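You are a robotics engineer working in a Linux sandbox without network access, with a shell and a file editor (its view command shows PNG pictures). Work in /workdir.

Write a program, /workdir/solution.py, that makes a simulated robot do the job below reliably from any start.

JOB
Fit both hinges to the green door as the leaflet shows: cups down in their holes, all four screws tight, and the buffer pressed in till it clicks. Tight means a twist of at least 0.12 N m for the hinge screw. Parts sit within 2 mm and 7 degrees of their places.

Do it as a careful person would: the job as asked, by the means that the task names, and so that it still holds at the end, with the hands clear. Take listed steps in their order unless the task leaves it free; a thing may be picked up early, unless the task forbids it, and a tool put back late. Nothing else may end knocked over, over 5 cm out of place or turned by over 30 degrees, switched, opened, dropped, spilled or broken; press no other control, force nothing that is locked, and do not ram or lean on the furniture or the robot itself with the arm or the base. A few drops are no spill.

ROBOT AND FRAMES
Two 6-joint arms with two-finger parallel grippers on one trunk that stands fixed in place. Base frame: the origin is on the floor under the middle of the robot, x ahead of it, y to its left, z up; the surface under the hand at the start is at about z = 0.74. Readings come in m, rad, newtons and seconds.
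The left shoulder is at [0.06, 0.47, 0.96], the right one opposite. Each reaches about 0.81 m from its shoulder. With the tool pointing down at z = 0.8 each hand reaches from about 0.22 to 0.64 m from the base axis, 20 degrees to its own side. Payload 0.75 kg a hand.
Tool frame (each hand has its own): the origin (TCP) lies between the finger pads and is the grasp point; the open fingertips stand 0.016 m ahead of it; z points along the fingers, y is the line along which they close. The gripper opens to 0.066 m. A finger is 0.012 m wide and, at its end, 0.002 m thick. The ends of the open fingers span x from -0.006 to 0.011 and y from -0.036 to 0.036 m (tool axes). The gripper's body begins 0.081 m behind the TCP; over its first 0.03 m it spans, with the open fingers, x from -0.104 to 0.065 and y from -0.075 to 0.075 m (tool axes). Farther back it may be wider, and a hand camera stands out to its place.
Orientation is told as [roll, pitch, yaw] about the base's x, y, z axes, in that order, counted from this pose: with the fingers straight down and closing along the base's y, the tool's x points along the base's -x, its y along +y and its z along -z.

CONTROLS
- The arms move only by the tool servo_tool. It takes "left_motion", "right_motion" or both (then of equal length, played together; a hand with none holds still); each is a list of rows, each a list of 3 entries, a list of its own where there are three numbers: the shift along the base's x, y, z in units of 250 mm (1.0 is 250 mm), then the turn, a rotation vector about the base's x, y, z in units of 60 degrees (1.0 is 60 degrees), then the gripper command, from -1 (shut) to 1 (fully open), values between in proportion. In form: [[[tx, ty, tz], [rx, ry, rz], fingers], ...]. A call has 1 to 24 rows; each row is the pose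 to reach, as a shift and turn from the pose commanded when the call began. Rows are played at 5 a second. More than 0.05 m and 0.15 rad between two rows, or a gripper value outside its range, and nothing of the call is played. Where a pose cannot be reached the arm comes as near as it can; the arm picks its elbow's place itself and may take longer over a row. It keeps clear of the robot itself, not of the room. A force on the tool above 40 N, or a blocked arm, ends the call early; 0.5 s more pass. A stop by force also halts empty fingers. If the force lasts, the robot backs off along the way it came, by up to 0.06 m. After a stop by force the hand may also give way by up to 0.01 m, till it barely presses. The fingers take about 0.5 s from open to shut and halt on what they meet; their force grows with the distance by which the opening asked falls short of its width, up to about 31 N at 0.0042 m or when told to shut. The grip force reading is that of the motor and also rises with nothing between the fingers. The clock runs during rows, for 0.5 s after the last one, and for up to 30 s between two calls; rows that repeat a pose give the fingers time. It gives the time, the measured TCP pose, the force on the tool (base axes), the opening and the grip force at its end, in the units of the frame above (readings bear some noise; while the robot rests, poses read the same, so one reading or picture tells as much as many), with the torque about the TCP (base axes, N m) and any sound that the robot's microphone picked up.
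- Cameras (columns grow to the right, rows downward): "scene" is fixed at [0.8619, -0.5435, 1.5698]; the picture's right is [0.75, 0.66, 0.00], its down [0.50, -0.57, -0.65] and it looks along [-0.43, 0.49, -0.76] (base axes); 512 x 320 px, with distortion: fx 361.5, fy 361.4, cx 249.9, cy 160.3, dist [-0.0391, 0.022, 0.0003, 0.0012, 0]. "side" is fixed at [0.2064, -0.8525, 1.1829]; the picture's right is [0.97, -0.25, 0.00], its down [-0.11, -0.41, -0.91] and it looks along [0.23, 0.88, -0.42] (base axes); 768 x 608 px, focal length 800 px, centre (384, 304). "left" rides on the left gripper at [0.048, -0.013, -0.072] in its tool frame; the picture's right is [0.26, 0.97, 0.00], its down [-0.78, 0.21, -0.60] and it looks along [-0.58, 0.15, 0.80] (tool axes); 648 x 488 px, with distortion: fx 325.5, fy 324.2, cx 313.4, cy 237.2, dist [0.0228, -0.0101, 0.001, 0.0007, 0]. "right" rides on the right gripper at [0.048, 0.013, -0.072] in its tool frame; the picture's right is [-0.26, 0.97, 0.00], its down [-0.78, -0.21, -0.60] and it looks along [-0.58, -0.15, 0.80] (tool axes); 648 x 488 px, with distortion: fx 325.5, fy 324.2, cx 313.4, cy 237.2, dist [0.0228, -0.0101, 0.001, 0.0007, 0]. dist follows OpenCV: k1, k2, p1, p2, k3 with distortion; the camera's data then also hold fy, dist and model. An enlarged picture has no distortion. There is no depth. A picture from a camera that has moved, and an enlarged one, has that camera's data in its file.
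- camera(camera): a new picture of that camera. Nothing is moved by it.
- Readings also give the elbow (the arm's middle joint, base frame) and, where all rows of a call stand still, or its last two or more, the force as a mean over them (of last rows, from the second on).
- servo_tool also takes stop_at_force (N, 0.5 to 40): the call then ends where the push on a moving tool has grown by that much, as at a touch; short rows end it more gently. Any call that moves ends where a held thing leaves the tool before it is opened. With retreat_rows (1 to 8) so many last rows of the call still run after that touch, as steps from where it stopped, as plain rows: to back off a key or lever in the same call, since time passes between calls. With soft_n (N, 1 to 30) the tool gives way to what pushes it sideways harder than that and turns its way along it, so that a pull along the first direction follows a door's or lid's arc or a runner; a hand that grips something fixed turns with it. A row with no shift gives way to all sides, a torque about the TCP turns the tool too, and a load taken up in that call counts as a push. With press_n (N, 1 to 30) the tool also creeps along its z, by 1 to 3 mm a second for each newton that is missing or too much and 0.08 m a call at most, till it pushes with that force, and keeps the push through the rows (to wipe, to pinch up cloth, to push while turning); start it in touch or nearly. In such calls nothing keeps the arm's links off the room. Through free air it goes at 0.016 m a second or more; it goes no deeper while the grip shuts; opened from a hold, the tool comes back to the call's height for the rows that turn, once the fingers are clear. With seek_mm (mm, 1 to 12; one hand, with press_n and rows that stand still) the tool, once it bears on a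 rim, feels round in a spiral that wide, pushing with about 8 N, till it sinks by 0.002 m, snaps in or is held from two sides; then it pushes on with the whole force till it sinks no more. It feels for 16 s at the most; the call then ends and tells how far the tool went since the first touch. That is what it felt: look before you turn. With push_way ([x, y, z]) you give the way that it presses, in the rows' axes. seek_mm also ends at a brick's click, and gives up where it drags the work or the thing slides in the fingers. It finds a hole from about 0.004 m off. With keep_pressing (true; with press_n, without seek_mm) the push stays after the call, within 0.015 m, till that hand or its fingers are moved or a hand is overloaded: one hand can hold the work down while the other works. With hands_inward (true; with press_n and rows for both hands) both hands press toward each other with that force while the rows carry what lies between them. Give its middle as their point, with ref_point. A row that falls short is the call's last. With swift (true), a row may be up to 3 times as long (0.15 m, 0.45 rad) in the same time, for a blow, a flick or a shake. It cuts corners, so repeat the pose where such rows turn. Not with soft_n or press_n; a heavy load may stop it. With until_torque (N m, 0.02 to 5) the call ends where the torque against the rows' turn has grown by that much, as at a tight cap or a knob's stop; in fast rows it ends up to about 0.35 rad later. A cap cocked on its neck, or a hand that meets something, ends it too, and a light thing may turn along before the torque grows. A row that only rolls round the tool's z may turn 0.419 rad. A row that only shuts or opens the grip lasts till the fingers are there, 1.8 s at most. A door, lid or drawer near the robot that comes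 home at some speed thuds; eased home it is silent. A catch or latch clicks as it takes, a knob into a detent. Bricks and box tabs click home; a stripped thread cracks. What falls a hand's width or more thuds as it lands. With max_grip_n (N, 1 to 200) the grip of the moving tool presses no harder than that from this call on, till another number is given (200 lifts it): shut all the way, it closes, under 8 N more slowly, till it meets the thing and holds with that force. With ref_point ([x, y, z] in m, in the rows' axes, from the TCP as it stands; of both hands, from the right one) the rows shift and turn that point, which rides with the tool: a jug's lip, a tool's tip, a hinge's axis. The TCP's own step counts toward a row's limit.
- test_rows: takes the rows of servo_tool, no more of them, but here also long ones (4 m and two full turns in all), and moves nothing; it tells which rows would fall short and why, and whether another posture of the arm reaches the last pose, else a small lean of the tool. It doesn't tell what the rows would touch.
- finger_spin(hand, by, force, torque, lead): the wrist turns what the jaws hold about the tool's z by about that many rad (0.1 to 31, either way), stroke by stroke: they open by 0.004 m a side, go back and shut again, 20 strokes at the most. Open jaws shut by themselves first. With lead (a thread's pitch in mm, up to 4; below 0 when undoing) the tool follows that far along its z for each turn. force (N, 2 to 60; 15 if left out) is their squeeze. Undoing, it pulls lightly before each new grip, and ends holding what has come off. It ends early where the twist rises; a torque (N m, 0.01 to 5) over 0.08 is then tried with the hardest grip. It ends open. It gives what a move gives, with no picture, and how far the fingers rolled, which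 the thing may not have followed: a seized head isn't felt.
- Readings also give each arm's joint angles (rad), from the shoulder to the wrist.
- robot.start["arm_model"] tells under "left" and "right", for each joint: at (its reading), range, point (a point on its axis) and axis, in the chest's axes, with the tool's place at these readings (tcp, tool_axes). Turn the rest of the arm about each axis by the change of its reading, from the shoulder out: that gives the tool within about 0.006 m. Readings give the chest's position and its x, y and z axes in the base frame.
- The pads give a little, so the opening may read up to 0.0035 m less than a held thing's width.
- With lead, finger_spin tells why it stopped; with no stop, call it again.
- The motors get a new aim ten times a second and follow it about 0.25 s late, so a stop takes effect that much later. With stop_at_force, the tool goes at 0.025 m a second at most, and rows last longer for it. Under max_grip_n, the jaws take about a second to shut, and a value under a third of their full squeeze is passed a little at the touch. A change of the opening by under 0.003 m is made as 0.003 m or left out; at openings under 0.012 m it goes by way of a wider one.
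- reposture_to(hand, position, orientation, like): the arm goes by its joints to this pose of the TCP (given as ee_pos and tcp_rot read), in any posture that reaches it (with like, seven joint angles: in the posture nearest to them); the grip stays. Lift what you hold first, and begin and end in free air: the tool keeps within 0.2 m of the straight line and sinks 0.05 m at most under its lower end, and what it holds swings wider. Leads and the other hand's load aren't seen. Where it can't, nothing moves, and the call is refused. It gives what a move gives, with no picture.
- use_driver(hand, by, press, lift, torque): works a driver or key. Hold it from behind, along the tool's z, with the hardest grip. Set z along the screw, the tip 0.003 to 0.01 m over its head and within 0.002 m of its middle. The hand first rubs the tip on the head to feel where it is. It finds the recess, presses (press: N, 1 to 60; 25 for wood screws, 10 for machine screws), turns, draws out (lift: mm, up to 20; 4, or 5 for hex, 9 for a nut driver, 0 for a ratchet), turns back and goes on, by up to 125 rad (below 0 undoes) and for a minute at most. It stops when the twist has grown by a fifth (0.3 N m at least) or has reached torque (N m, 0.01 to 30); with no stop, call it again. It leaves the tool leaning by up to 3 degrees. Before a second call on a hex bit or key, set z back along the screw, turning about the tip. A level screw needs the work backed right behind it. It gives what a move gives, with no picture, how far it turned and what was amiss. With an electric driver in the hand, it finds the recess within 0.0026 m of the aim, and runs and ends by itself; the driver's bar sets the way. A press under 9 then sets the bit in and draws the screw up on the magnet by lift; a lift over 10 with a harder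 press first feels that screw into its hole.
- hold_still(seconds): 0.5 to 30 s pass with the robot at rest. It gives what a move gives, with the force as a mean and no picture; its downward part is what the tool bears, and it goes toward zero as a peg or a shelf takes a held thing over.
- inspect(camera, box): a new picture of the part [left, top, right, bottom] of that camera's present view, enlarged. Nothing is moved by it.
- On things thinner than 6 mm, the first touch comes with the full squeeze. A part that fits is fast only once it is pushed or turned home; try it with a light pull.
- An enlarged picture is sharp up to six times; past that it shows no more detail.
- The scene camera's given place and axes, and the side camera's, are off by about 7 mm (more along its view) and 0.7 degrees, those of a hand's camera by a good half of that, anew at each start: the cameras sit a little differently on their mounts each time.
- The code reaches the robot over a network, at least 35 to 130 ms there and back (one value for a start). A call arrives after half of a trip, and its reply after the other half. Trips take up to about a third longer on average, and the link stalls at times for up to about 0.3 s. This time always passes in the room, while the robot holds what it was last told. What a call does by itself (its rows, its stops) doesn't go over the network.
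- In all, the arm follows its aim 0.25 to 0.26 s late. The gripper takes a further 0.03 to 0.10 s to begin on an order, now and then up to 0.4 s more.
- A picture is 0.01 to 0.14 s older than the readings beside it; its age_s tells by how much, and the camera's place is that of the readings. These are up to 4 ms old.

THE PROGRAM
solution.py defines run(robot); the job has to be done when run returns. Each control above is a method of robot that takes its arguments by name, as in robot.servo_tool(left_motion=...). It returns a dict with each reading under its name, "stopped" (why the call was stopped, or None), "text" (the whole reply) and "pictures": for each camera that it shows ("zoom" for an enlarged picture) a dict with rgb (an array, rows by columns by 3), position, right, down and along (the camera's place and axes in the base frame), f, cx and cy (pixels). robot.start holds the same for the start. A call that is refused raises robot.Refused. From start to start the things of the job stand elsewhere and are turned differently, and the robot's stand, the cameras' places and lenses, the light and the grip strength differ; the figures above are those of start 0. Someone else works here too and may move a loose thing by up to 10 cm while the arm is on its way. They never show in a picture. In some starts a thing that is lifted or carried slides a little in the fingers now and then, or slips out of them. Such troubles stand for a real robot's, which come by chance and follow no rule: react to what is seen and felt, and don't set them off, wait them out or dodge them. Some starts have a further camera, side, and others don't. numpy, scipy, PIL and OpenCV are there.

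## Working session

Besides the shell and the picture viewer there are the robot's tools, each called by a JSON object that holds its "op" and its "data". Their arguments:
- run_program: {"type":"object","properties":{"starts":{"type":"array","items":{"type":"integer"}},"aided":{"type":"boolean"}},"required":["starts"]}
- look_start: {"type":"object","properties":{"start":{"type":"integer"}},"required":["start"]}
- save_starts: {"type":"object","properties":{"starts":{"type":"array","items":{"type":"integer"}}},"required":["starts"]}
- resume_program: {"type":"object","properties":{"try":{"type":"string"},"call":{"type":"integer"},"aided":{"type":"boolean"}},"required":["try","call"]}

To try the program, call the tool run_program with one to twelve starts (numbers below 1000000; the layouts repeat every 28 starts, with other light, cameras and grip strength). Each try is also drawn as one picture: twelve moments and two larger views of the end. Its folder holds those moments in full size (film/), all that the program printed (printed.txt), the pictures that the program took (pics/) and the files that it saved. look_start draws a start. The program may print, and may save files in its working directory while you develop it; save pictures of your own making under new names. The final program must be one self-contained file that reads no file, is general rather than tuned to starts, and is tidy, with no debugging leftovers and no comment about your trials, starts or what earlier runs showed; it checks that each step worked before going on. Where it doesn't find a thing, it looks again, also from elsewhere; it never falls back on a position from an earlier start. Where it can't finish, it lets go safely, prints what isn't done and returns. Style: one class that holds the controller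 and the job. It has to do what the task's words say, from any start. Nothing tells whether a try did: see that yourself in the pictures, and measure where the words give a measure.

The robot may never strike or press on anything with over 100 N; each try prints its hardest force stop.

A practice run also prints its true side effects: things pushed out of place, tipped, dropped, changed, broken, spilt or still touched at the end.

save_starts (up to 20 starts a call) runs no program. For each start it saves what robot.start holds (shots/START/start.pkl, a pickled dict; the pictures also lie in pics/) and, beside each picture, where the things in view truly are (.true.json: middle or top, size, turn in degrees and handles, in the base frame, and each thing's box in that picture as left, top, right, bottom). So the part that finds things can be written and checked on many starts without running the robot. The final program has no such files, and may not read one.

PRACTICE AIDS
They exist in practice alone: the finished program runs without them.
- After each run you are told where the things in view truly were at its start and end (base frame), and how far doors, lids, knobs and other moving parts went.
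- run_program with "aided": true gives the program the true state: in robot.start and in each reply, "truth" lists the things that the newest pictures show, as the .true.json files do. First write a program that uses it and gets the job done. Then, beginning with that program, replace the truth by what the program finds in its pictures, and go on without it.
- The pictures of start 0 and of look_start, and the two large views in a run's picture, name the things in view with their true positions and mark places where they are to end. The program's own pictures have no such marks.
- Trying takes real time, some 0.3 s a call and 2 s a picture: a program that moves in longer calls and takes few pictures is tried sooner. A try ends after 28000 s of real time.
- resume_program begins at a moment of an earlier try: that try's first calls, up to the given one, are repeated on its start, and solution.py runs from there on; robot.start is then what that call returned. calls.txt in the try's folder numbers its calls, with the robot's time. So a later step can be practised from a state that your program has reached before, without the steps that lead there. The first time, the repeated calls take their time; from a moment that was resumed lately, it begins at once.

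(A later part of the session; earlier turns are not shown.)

```bash
cd /workdir; ls; ls versions; ls runs 2>/dev/null | tail -5; cmp solution.py versions/v1.py && echo same; wc -l src/*.py
```

```text
build.sh
dev
pics
runs
shots
solution.py
src
src_pre_tidy
start0
tmp
tools_list.py
versions
v1.py
068_start1021
068_start1023
068_start1024
068_start1025
068_start1026
same
   271 src/a_geometry.py
   310 src/b_shapes.py
   311 src/c_vision.py
   275 src/d_motion.py
   491 src/e_look.py
   306 src/f_handle.py
   566 src/g_job.py
  2530 total
```

```bash
cd /workdir; cat src/g_job.py
```

```text
    # ---- the door

    def plan_touch(self, place, way=0 * UP, hook=False):
        """The best way for shut fingertips to come down on a place and go on from there; as a hook, they trail."""
        options = [option for option in touches() if not hook or option.tool[:3, 2] @ way < -0.35 * norm(way)]
        tools = np.array([[shift(place + step) @ option.tool for step in (0 * UP, 0.035 * UP, way)]
                          for option in options])
        boxes = self.obstacles(self.door, *self.fitted(BUFFER))
        joints, cost = map(np.array, zip(*(self.postures(arm, tools, hand_balls(0), boxes) for arm in self.arms)))
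        cost += [option.cost for option in options]
        a, k = np.unravel_index(cost.argmin(), cost.shape)
        return Record(cost=cost[a, k], arm=self.arms[a], goal=tools[k, 0], point=options[k].point,
                      above=joints[a, k, 1])

    def touch(self, place, way=0 * UP, hook=False):
        """Bring shut fingertips over a place; returns the arm, its pose at the place and the tool's point."""
        plan = self.plan_touch(place, way, hook)
        if not np.isfinite(plan.cost):
            raise RuntimeError("no fingertip reaches the place to be pressed")
        self.travel(plan.arm, plan.above, 0)
        return plan.arm, plan.goal, plan.point

    def in_the_way(self, way):
        """The things on the table that the door would come up against if it were shifted so."""
        pose, half = DOOR.boxes[0]

        def struck(points):
            now, *later = (box_distance(points, shift(way * part) @ self.door.pose @ pose, half)
                           for part in (0, 0.5, 1))
            return np.any(np.minimum(*later) < np.minimum(0.008, now - 0.002))

        return [thing for thing in self.things if not self.on_door(carry(thing.pose, thing.kind.middle))
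                and struck(carry(thing.pose, thing.kind.points[::5]))]

    def choose_push(self, misfit):
        """Where and by how much to push the door first, so that one or two pushes leave the least misfit."""
        pushes = [(push, self.door.pose[:3, :3] @ push.way) for push in PUSHES if not self.part_in(shift(push.at))]
        pushes = [(push, way) for push, way in pushes if misfit(0.01 * way) < misfit(0 * way) + 0.003
                  and np.isfinite(self.plan_touch(carry(self.door.pose, push.at), 0.02 * way, push.hook).cost)]
        lengths = np.arange(0, 0.086, 0.005)
        firsts = [(push, a * way) for push, way in pushes for a in lengths[2:]
                  if misfit(a * way) < misfit(0 * way) - 0.003]
        plans = [(8 * misfit(first + b * way) + norm(first) + b + 0.01 * (b > 0) + 0.04 * (push.hook or other.hook),
                  push, first) for push, first in firsts for other, way in pushes for b in lengths if b <= norm(first)]
        if not plans:
            raise RuntimeError("no fingertip reaches a place to push the door")
        return min(sorted(plans, key=lambda plan: plan[0])[:60], key=lambda plan: plan[0] + sum(
            0.004 if thing.kind in (SCREW, BUFFER) else 0.04 for thing in self.in_the_way(plan[2])))[1:]

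    def slide_door(self, misfit):
        """Push the door, in a hole or at an edge, to where some misfit of its shift is gone."""
        self.prepare(self.door)
        push, way = self.choose_push(misfit)
        for thing in self.in_the_way(way):
            if thing.kind in (HINGE, SCREW, BUFFER):
                self.clear_away(thing)
        start, place = self.door.pose[:3, 3].copy(), carry(self.door.pose, push.at)
        stroke = way * (1 + (0.004 if push.hook else 0.012) / norm(way))
        arm, goal, point = self.touch(place, stroke, push.hook)
        self.line(arm, shift(0, 0, 0.018) @ goal)
        self.settle(arm, shift(0, 0, 0.018) @ goal, point, tries=2)
        if push.hook and self.fit_door(self.picture(arm, place, 0.09), place):
            goal = shift(carry(self.door.pose, push.at) - place) @ goal
        self.door.lost = True
        if self.dab(arm, goal, point, gain=0)[2] < 0.005 or push.hook:
            self.plough(arm, goal, point, stroke, 8 * push.hook)
            self.move_door(shift(way) @ self.door.pose)
        self.rise(arm, 0.04)
        self.find_door()
        self.drawn += self.door.pose[:3, 3] - start
        if norm(self.door.pose[:3, 3] - start) < 0.3 * norm(way):
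            raise RuntimeError("the door does not slide")

    def clear_away(self, thing):
        """Take a small part from where it is and lay it on a free place of the door."""
        for _ in range(6):
            self.prepare(thing)
            self.take(thing, np.array([[grip.cost for grip in thing.kind.grips]] * 2))
            if self.holder(thing):
                return self.set_aside(self.holder(thing))
        raise RuntimeError(f"a {thing.kind.name} stays in the way")

    def draw_door_near(self):
        self.slide_door(lambda way: max(overreach(shift(way) @ self.door.pose), 0)
                        + 0.4 * max(abs(self.drawn + way)[1] - 0.025, 0))

    def reachable(self, thing, far, removed, gripped, least):
        """Whether a grip, or a gripped hinge, gets at a thing once the door is drawn so far and some parts are gone."""
        here = self.door.pose
        self.move_door(shift(-far, 0, 0) @ here)
        poses, self.unseen = (stances(thing)[0], None) if gripped is thing else (behind(thing), unseen(BOARD))
        cost = self.grip_costs(gripped, poses, self.lift(gripped), self.obstacles(thing, *removed), least)[1]
        self.unseen = None
        self.move_door(here)
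        return np.isfinite(cost).any()

    def make_room(self, thing):
        """Get at a part by the door's far edge: draw the door nearer, take a hinge out, or even hoe with that hinge."""
        spare = self.drawn[0] + OVERHANG
        draws = [0] + [min(far, spare) for far in (0.045, 0.09) if far < spare + 0.03]
        groups = [[*filter(None, [] if hinge.seat is None else self.screws_in(hinge.seat)), hinge]
                  for hinge in self.things if hinge.kind is HINGE and hinge is not thing]
        groups = [parts for parts in groups if not any(part.fast for part in parts)]
        remedies = [(far, [], thing) for far in draws[1:]] + [(far, parts, thing) for far in draws for parts in groups]
        if thing.kind.round and not self.on_door(carry(thing.pose, thing.kind.middle)):
            remedies += [(draws[-1], parts, parts[-1]) for parts in sorted(groups, key=len)
                         if self.on_door(carry(parts[-1].pose, HINGE.middle))]
        far, parts, gripped = next((remedy for least in (0.003, -0.003) for remedy in remedies
                                    if self.reachable(thing, *remedy, least)), (0, [], thing))
        if far:
            self.slide_door(lambda way: max(draws[1] + way[0], 0))
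        elif parts:
            for part in parts:
                if part is gripped:
                    self.hoe(thing, part)
                else:
                    self.clear_away(part)
            self.clear_away(thing)
        thing.stranded = far > 0 and not self.reachable(thing, 0, [], thing, 0.003)

    def hoe(self, thing, hinge):
        """Draw a small part over the table toward the arm, with the edge of a hinge's flange."""
        self.prepare(thing)
        self.unseen = unseen(BOARD)                       # on its way, the hand has to pass over the door
        try:
            arm, pose = self.bring(hinge, lambda: behind(thing), HINGE.lift)
        finally:
            self.unseen = None
        goal, point = pose @ inv(arm.grip.hold), carry(arm.grip.hold, BLADE)
        ways = np.outer(np.arange(0.01, 0.1, 0.01), pose[:3, 2] * LEVEL / norm(pose[:2, 2]))
        tools = np.array([[shift(way + 0.008 * UP) @ goal] for way in ways])
        free = np.isfinite(self.postures(arm, tools, self.balls(arm), self.obstacles(thing))[1]).cumprod().sum()
        if free < 4:
            raise RuntimeError(f"there is no room to draw the {thing.kind.name} nearer")
        self.settle(arm, shift(0, 0, 0.016) @ goal, point, tries=2)
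        thing.lost = True
        self.dab(arm, goal, point, deep=0.004)
        self.plough(arm, self.tool(arm), point, ways[free - 2], 1)
        thing.pose = shift(ways[free - 3]) @ thing.pose
        self.rise(arm, HINGE.lift)

    def push_door_back(self):
        before = norm(self.drawn)
        self.slide_door(lambda way: max(norm(self.drawn + way) - 0.025, 0))
        if norm(self.drawn) > before - 0.003:
            raise RuntimeError("the door does not go back")

    # ---- hinges

    def seated(self, hinge, cup, chance=0):
        """Look at a hinge from above; returns whether its cup is down in the hole, and notes how far it is turned."""
        place = carry(self.door.pose, cup[:3, 3])
        arm = self.look_from_above(place + 0.01 * UP, (20, 10, 30, 40, 50), chance=chance, but=hinge)
        picture = self.picture(arm, place + 0.015 * UP, 0.13)
        fit = track(picture, HINGE, self.door.pose @ cup, [0.03, 0.03, 0.06, 0.003, 0.003, 0.003], (5, 4, 3, 2, 1, 0.6),
                    others=[(DOOR, self.door.pose @ shift(0, 0, -0.002))])
        hinge.seat = None
        self.door.lost = not self.fit_door(picture, place, 1.0, [(HINGE, fit.pose), (RIM, fit.pose)])
        error = untwist(inv(self.door.pose @ cup) @ fit.pose)
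        hinge.lost = (fit.score < HINGE.least or norm(error[:2]) > 0.04
                      or norm(error[3:5]) > 0.006 or abs(error[5]) > 0.003)
        if hinge.lost or self.door.lost:
            return False
        self.move_door(shift(*(fit.pose - self.door.pose @ cup)[:2, 3], 0) @ self.door.pose)
        hinge.seat = cup @ rz(error[2])
        hinge.pose = self.door.pose @ hinge.seat
        return True

    def hinge_fits(self, cup):
        """Whether a hinge is in a hole, with a screw in it or else still square enough to take one."""
        hinge = self.part_in(cup)
        return hinge and (abs(heading(hinge.seat)) < 3 * DEG or any(self.screws_in(cup)))

    def screws_in(self, cup):
        return [self.part_in(shift(cup[:3, 3] + eye)) for eye in EYES]

    def fit_hinge(self, cup):
        """Put a hinge's cup down into its hole, the arm toward the door's edge."""
        hinge = self.part_in(cup) or self.next_part(HINGE, cup)
        arm, pose = self.bring(hinge, lambda: [self.door.pose @ cup], HINGE.lift)
        self.sight_door(arm, pose[:3, 3], CUP_RADIUS)
        if not self.feel_for_cup(arm, cup):
            self.rise(arm, HINGE.lift)
            self.set_aside(arm)
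            raise RuntimeError("the cup does not find its hole")
        self.let_go(arm)
        if not self.seated(hinge, cup) or abs(heading(hinge.seat)) > 1.6 * DEG:
            hinge.seat = None
            raise RuntimeError("the hinge does not sit right")

    def feel_for_cup(self, arm, cup):
        """Dab the held hinge at a hole and press it down once it sinks in; returns whether it did."""
        first, aligned, depths = arm.grip.hold, None, []

        def goal(aside):
            return shift(aside) @ self.door.pose @ cup @ inv(arm.grip.hold), carry(arm.grip.hold, -CUP_DEPTH * UP)

        self.line(arm, goal(HINGE.lift * UP)[0])
        for aside in search(0.0025, 0.005):
            self.check_hold(arm)
            if angle_between(first, arm.grip.hold) > 20 * DEG or not arm.grip.fine:
                break
            if aligned is None or angle_between(aligned, arm.grip.hold) > 4 * DEG:
                self.line(arm, goal((CUP_DEPTH + 0.01) * UP)[0])
                self.settle(arm, *goal((CUP_DEPTH + 0.005) * UP))
                aligned, has_sunk = arm.grip.hold, False
            tool, point = goal(aside + CUP_DEPTH * UP)
            depths.append(self.dab(arm, tool, point, deep=0.007)[2])
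            if depths[-1] < max(depths[:-1], default=0) - 0.0008:      # the cup's chamfer may have caught
                self.press_on(arm, 0.008)
            miss = offset(tool, self.tool(arm), point)[:3]
            if miss[2] < -0.005:
                self.push(arm, *goal((aside + miss) * LEVEL), 8)
                if has_sunk or self.hangs_level(arm):
                    return True
                has_sunk = True                           # it may only have given way in the fingers
                self.line(arm, goal((aside + miss) * LEVEL + (CUP_DEPTH + 0.005) * UP)[0])
        return False

    def hangs_level(self, arm):
        """Whether the held hinge is seen where it should be in the fingers, and level."""
        seen = self.check_hold(arm, self.picture(arm, carry(self.tool(arm) @ arm.grip.hold, HINGE.middle), 0.15))
        return seen and (self.tool(arm) @ arm.grip.hold)[2, 2] > np.cos(7 * DEG)

    # ---- screws and buffer

    def close_up(self, arm, hole):
        """A picture of a hole and of all the flange that lies on it."""
        cup = min((cup[:3, 3] for cup in CUPS + [BUFFER_HOLE]), key=lambda middle: norm(middle - hole[:3, 3]))
        return self.picture(arm, carry(self.door.pose, 0.3 * hole[:3, 3] + 0.7 * cup) + 0.008 * UP, 0.075)

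    def tip_over(self, arm, hole, level=None):
        """Where the held thing's tip is from a hole, by one picture of both; None if the tip is not seen.

        A slanting view cannot tell near from high, so either the door's level is given or the tip rests on the door.
        """
        picture = self.close_up(arm, hole)
        seen = self.check_hold(arm, picture)
        tip, sight = (picture.tool @ arm.grip.hold)[:3, 3], (self.door.pose @ hole - picture.pose)[:3, 3]
        level = np.clip(tip[2], TABLE + BOARD - 0.004, TABLE + BOARD + 0.004) if level is None else level
        self.move_door(shift(sight * (level - self.door.pose[2, 3]) / sight[2]) @ self.door.pose)
        place = carry(self.door.pose, hole[:3, 3])
        if arm.held.kind is BUFFER:                       # close by, it hides its hole
            found = self.fit_hole(picture, [(BUFFER, picture.tool @ arm.grip.hold)]) or norm(tip - place) < 0.012
        else:
            found = any(self.fit_door(picture, place, loose, level=level) for loose in (0.5, 2.0))
        self.door.lost = not found
        return tip - carry(self.door.pose, hole[:3, 3]) if seen else None

    def eye_over(self, hole):
        """Where the hinge's eye is from the pilot hole under it; zero for a hole without one."""
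        place = carry(self.door.pose, hole[:3, 3])
        eyes = [carry(hinge.pose, eye) - place for hinge in self.fitted(HINGE) for eye in EYES]
        return next((eye * LEVEL for eye in eyes if norm(eye) < 0.015), 0 * UP)

    def stand(self, kind, hole):
        """Stand a screw or the buffer upright in the mouth of its hole."""
        thing = self.next_part(kind, hole)
        if not (thing.lost or self.holder(thing)) and norm((thing.pose - self.door.pose @ hole)[:2, 3]) < 0.012:
            thing.seat = hole                             # it was found so near that it may stand there after all
            self.look_again(thing)
            if thing.seat is not None:
< truncated lines 263-285 >
...0, 3]) * self.door.pose[:3, 0]
        self.line(arm, goal(bare + 0.012 * UP)[0])
        self.settle(arm, *goal(bare + 0.006 * UP), tries=2)
        self.dab(arm, *goal(bare), deep=0.003)
        self.tip_over(arm, hole)
        level, aligned, caught, unseen_tips = self.door.pose[2, 3], None, UP, 0
        for aside in search(0.001, 0.002):
            pivoted = angle_between(first if aligned is None else aligned, arm.grip.hold)
            if pivoted < 20 * DEG and (aligned is None or pivoted > 5 * DEG):
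                self.settle(arm, *goal(0.005 * UP), tries=2)
                self.tip_over(arm, hole, level)
                aligned = arm.grip.hold
            if self.door.lost:
                raise RuntimeError("the hole is not where it was")
            eye = self.eye_over(hole)
            if pivoted > 20 * DEG or unseen_tips > 2 or not arm.grip.fine or norm(eye) > 0.0026:
                break
            self.dab(arm, *goal(0.6 * eye + aside), deep=kind.sink)
            for pressed in (False, True):
                tip, eye = self.tip_over(arm, hole, level), self.eye_over(hole)
                if tip is None or self.door.lost or tip[2] < kind.mouth[0]:
                    unseen_tips += 1
                    break
                inside = tip[2] < kind.mouth[1]
                leeway = 0.003 if norm(tip - caught) < 0.0007 else 0.0013 + 2.5 * max(-tip[2], 0)
                if inside and norm(eye) < 0.0022 and norm(tip[:2]) < leeway:
                    return True
                caught = tip if inside else UP            # if the next dab leaves it there, the hole holds it
                if inside or pressed or not arm.grip.fine or norm((tip - eye)[:2]) > 0.0013:
                    break
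                self.press_on(arm, tip[2] + kind.sink)
        return False

    def stands(self, arm, thing):
        """See whether a screw or the buffer is upright in its hole, and take note of its pose."""
        kind, place = thing.kind, (self.door.pose @ thing.seat)[:3, 3]
        picture = self.close_up(arm, thing.seat)
        self.fit_door(picture, place)
        mouth = self.door.pose @ thing.seat
        others = [(DOOR, self.door.pose)] + [(other.kind, other.pose) for other in self.things if other.kind is HINGE]
        sunk = thing.pushed or kind is BUFFER
        guesses = [mouth @ shift(0, 0, depth) for depth in ((0, -0.004, -0.008, -0.011) if sunk else (0,))]
        if kind is BUFFER:                                # it hides its hole, so it is the door's best mark there
            guesses = sweep(picture, shaded(kind), guesses[2:3], 0.008) + guesses
        doubt = [0.08, 0.08, 0.001, 0.0008, 0.0008, 0.002 if sunk else 0.0007]
        for guess in guesses:
            fit = track(picture, shaded(kind), guess, doubt, (2.5, 1.5, 1, 0.6), guess, others)
            aside = (fit.pose - mouth)[:3, 3] * LEVEL
            if fit.score > kind.least and fit.pose[2, 2] > 0.96 and norm(aside) < (0.008 if kind is BUFFER else 0.0025):
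                self.move_door(shift(aside) @ self.door.pose)
                thing.pose, thing.lost = fit.pose, False
                return True
        return False

    def look_again(self, thing):
        """Find out whether a part is still in its hole, and how it sits there."""
        self.prepare(self.door)
        hole = shift(thing.seat[:3, 3])
        for chance in (0, 2):
            if chance:
                self.find_door()
            if thing.kind is HINGE:
                if self.seated(thing, hole, chance):
                    return
            else:
                place = (self.door.pose @ hole)[:3, 3] + 0.008 * UP
                if self.stands(self.look_from_above(place, (50, 40, 60), chance=chance, but=thing), thing):
                    return
        thing.seat = None

    def aim_bit(self, arm, screw):
        """See the driver's bit and the screw's head in one picture."""
        picture = self.picture(arm, carry(screw.pose, RECESS), 0.06)
        driver = picture.tool @ arm.grip.hold
        fit = track(picture, BIT, driver, [0.006, 0.008, 0.005, 0.0005, 0.0003, 0.0005], (2, 1.3, 0.8, 0.5),
                    picture.tool @ shift(arm.grip.point))
        if fit.score > 0.4:
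            arm.grip.hold = inv(picture.tool) @ fit.pose
        fit = max((track(picture, SCREW, pose, [0.04, 0.04, 0.001, 0.003, 0.003, 0.0003], (2.5, 1.5, 1, 0.6),
                         shift(carry(pose, RECESS)), [(DRIVER, picture.tool @ arm.grip.hold)])
                   for pose in [screw.pose] + sweep(picture, SCREW, [screw.pose], 0.012)), key=lambda fit: fit.score)
        if fit.score < 0.4:
            return False
        self.move_door(shift(*(fit.pose - screw.pose)[:2, 3], 0) @ self.door.pose)
        screw.pose = fit.pose
        return True

    def drive(self, hole):
        """Run a standing screw in with the electric driver until it is tight."""
        screw = self.part_in(hole)
        arm, pose = self.bring(self.driver, lambda: rolled(shift(carry(screw.pose, RECESS) - 0.006 * UP)), DRAW)

        def goal(height):
            driver = shift(carry(screw.pose, RECESS) + height * UP) @ rz(heading(pose))
            return driver @ inv(arm.grip.hold), arm.grip.hold[:3, 3]

        self.line(arm, goal(0.025)[0])
        for height in (0.018, 0.009):
            self.settle(arm, *goal(height), tries=2)
            if not self.aim_bit(arm, screw) and height > 0.01:     # the driver itself may hide the head
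                self.rise(arm, DRAW - height)
                self.sight_door(arm, screw.pose[:3, 3], 0.012)
                if not self.stands(arm, screw):
                    screw.lost = True
                    raise RuntimeError("the screw is not seen under the bit")
                self.line(arm, goal(DRAW)[0])
                self.line(arm, goal(0.02)[0])
        for tried in range(8):
            miss = self.dab(arm, *goal(0), deep=0.003)
            if miss[2] < 0.0013 + 0.0004 * tried and norm(miss[:2]) < 0.002:
                break
            if tried % 2:
                self.settle(arm, *goal(0.009), tries=1)
                screw.lost = not self.aim_bit(arm, screw)
            if screw.lost or tried == 7:
                raise RuntimeError("the bit does not find the screw's recess")
        screw.pushed = True
        bottom, still = (self.door.pose @ hole)[2, 3] + TIGHT + RECESS[2], 0
        self.heard.discard("click")
        for force in np.minimum(np.arange(14, 70, 4), 30):
            still = (still + 1) * (self.bear_down(arm, *goal(0), force) < 0.0004)
            slid = norm(offset(goal(0)[0], self.tool(arm), arm.grip.hold[:3, 3])[:2]) > 0.009
            if "click" in self.heard or slid or force == 30 and still >= 3:
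                break
        left = carry(self.tool(arm), arm.grip.hold[:3, 3])[2] - bottom
        screw.pose = self.door.pose @ hole @ shift(0, 0, TIGHT + max(left, 0))
        screw.fast = "click" in self.heard and left < 0.002
        screw.lost = not screw.fast
        self.bear_down(arm, *goal(0), 0)
        self.free_bit(arm)
        if not screw.fast:
            raise RuntimeError("the screw has not gone down")

    def free_bit(self, arm):
        """Draw the bit out of a screw's head, too gently to lift the door; it is eased to and fro where it binds."""
        here, point = self.tool(arm), arm.grip.hold[:3, 3]
        tip, aside = carry(here, point), 0 * UP
        for tried, angle in enumerate((1.5, 3, 0, 4.5, -1.5, 6, -3) * 2):
            self.push(arm, shift(tip + aside) @ rz(angle * DEG) @ shift(-tip) @ here, point, -22 if tried else -20)
            moved = carry(self.tool(arm), point) - tip
            if moved[2] > 0.0125:
                return self.rise(arm, DRAW - moved[2])
            aside = np.clip(aside - 0.7 * moved * LEVEL, -0.008, 0.008)
        raise RuntimeError("the bit sticks in the screw")

    def press_buffer(self):
        """Press the standing buffer home with the shut fingertips."""
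        buffer = self.part_in(BUFFER_HOLE)
        self.prepare(buffer)
        arm, goal, point = self.touch(carry(buffer.pose, BUFFER_TOP))
        self.settle(arm, shift(0, 0, 0.006) @ goal, point)
        self.dab(arm, goal, point, deep=0.002)
        with suppress(RuntimeError):                      # the hardest push may end in a stop by force
            for force in range(12, 73, 5):
                if "snap" not in self.heard:
                    self.bear_down(arm, goal, point, force)
        self.bear_down(arm, goal, point, 0)
        self.rise(arm, 0.03)
        buffer.fast = "snap" in self.heard
        buffer.lost = not buffer.fast
        if not buffer.fast:
            raise RuntimeError("the buffer has not clicked in")

    # ---- the driver's block

    def stow_driver(self):
        """Put the driver back into its block."""
        arm, pose = self.bring(self.driver, lambda: rolled(self.block.pose, both_ways(0, 6, 12, 18)), DRAW)
        mouth, seat = carry(self.block.pose, MOUTH), inv(self.block.pose) @ pose
        picture = self.picture(arm, mouth, 0.12)
        fit = track(picture, BLOCK_ALONE, self.block.pose, [1e-4, 1e-4, 0.03, 0.004, 0.004, 0.0006],
                    (8, 5, 3, 1.5, 0.8), shift(mouth), [(DRIVER, picture.tool @ arm.grip.hold)])
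        if fit.count > 15:
            self.block.pose = fit.pose
        goal, point = self.block.pose @ seat @ inv(arm.grip.hold), arm.grip.hold[:3, 3]
        self.settle(arm, shift(MOUTH + 0.007 * UP) @ goal, point, tries=2)
        for aside in search(0.003, 0.006):
            miss = self.dab(arm, shift(aside + MOUTH) @ goal, point, deep=0.008)
            if miss[2] < -0.005:
                break
        else:
            self.rise(arm, 0.02)
            raise RuntimeError("the bit does not find the hole in the block")
        with suppress(RuntimeError):                      # where the shaft binds, it slides down once it is let go
            self.line(arm, shift(aside + 0.004 * UP) @ goal, 0.008)
            self.push(arm, shift(aside) @ goal, point, 4)
        if arm.held:
            self.let_go(arm)
        self.driver.pose = shift(self.block.pose[:3, 3]) @ rz(heading(pose))
        self.look_at(arm, self.driver)
        if not self.stowed():
            raise RuntimeError("the driver does not stand in its block")

    def stowed(self):
        return self.in_block(self.driver) and not (self.driver.lost or self.holder(self.driver))

    # ---- the whole job

    def next_part(self, kind, seat):
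        """The loose part of a kind that is to go to a seat: the one in hand, or else the nearest easy one."""
        place = (self.door.pose @ seat)[:3, 3]
        return min((thing for thing in self.things if thing.kind is kind and thing.seat is None),
                   key=lambda thing: (not self.holder(thing), norm(thing.pose[:3, 3] - place) + 0.1 * thing.misses))

    def fitted(self, *kinds):
        """The things of some kinds that are in a hole."""
        return [thing for thing in self.things if thing.seat is not None and any(thing.kind is kind for kind in kinds)]

    def part_in(self, seat):
        parts = self.fitted(HINGE, SCREW, BUFFER)
        return next((thing for thing in parts if norm((thing.seat - seat)[:2, 3]) < 0.005), None)

    def pending(self):
        """What is still to be done, in order: each a description, a method and its arguments."""
        if not self.surveyed:
            return [("find the parts and the tools", self.survey)]
        looks = [("find the door", self.find_door)] * self.door.lost
        looks += [(f"see whether a {thing.kind.name} is in its hole", self.look_again, thing)
                  for thing in self.things if thing.lost and thing.seat is not None]
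        work = [(f"fit hinge {i + 1}", self.fit_hinge, cup) for i, cup in enumerate(CUPS) if not self.hinge_fits(cup)]
        screws = [self.part_in(pilot) for pilot in PILOTS]
        steps = [(f"set screw {i + 1}", self.stand, SCREW, PILOTS[i]) for i in (2, 0, 3, 1) if not screws[i]]
        steps += [(f"tighten screw {i + 1}", self.drive, PILOTS[i])
                  for i in range(4) if screws[i] and not screws[i].fast]
        work += sorted(steps, key=lambda step: self.failures[step[0]] >= TRIES / 2)
        if work and overreach(self.door.pose) > (0.025 if self.part_in(CUPS[0]) else 0.011):
            work.insert(0, ("draw the door within reach", self.draw_door_near))
        for thing in self.things:
            x, y, _ = carry(inv(self.door.pose), thing.pose[:3, 3])
            if work and thing.stranded and x > 0.05 and abs(y) < 0.25:
                work.insert(0, (f"get at a {thing.kind.name} by the door's far edge", self.make_room, thing))
        if not self.stowed():
            work.append(("put the driver back", self.stow_driver))
        if norm(self.drawn) > 0.04:
            work.append(("shift the door back", self.push_door_back))
        buffer = self.part_in(BUFFER_HOLE)
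        if not buffer:
            work.append(("set the buffer", self.stand, BUFFER, BUFFER_HOLE))
        if not (buffer and buffer.fast):
            work.append(("press the buffer in", self.press_buffer))
        return looks + work

    def attempt(self, method, *arguments):
        """Try a step and return whether it worked; if not, say why and get the hands clear."""
        try:
            method(*arguments)
            return True
        except (RuntimeError, ValueError) as trouble:
            print("  trouble:", trouble)
            for arm in self.arms:
                if not arm.parked:
                    with suppress(RuntimeError):
                        self.rise(arm, DRAW if arm.held is self.driver else 0.03)
            return False

    def run(self):
        """Do the first pending step again and again; a chore that keeps failing does not hold up the job."""
        chores = (self.stow_driver, self.make_room, self.push_door_back)
        for _ in range(STEPS):
            steps = [step for step in self.pending() if self.failures[step[0]] < TRIES or step[1] not in chores]
            if not steps or self.failures[steps[0][0]] == TRIES or self.readings["t"] > PATIENCE:
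                break
            description, *step = steps[0]
            print(f"{self.readings['t']:.0f} s: {description}")
            self.failures[description] += not self.attempt(*step)
        self.finish()

    def finish(self):
        """Leave the table in order and the hands clear, and tell what is not done."""
        for _, method, *_ in self.pending():
            if method in (self.stow_driver, self.push_door_back):
                self.attempt(method)
        for arm in self.arms:
            if arm.held:
                self.attempt(self.set_aside, arm)
            self.attempt(self.park, arm)
        undone = [description for description, *_ in self.pending()]
        print("Not done: " + ", ".join(undone) if undone else "The hinges, their screws and the buffer are fitted.")


def run(robot):
    Fitter(robot).run()
```

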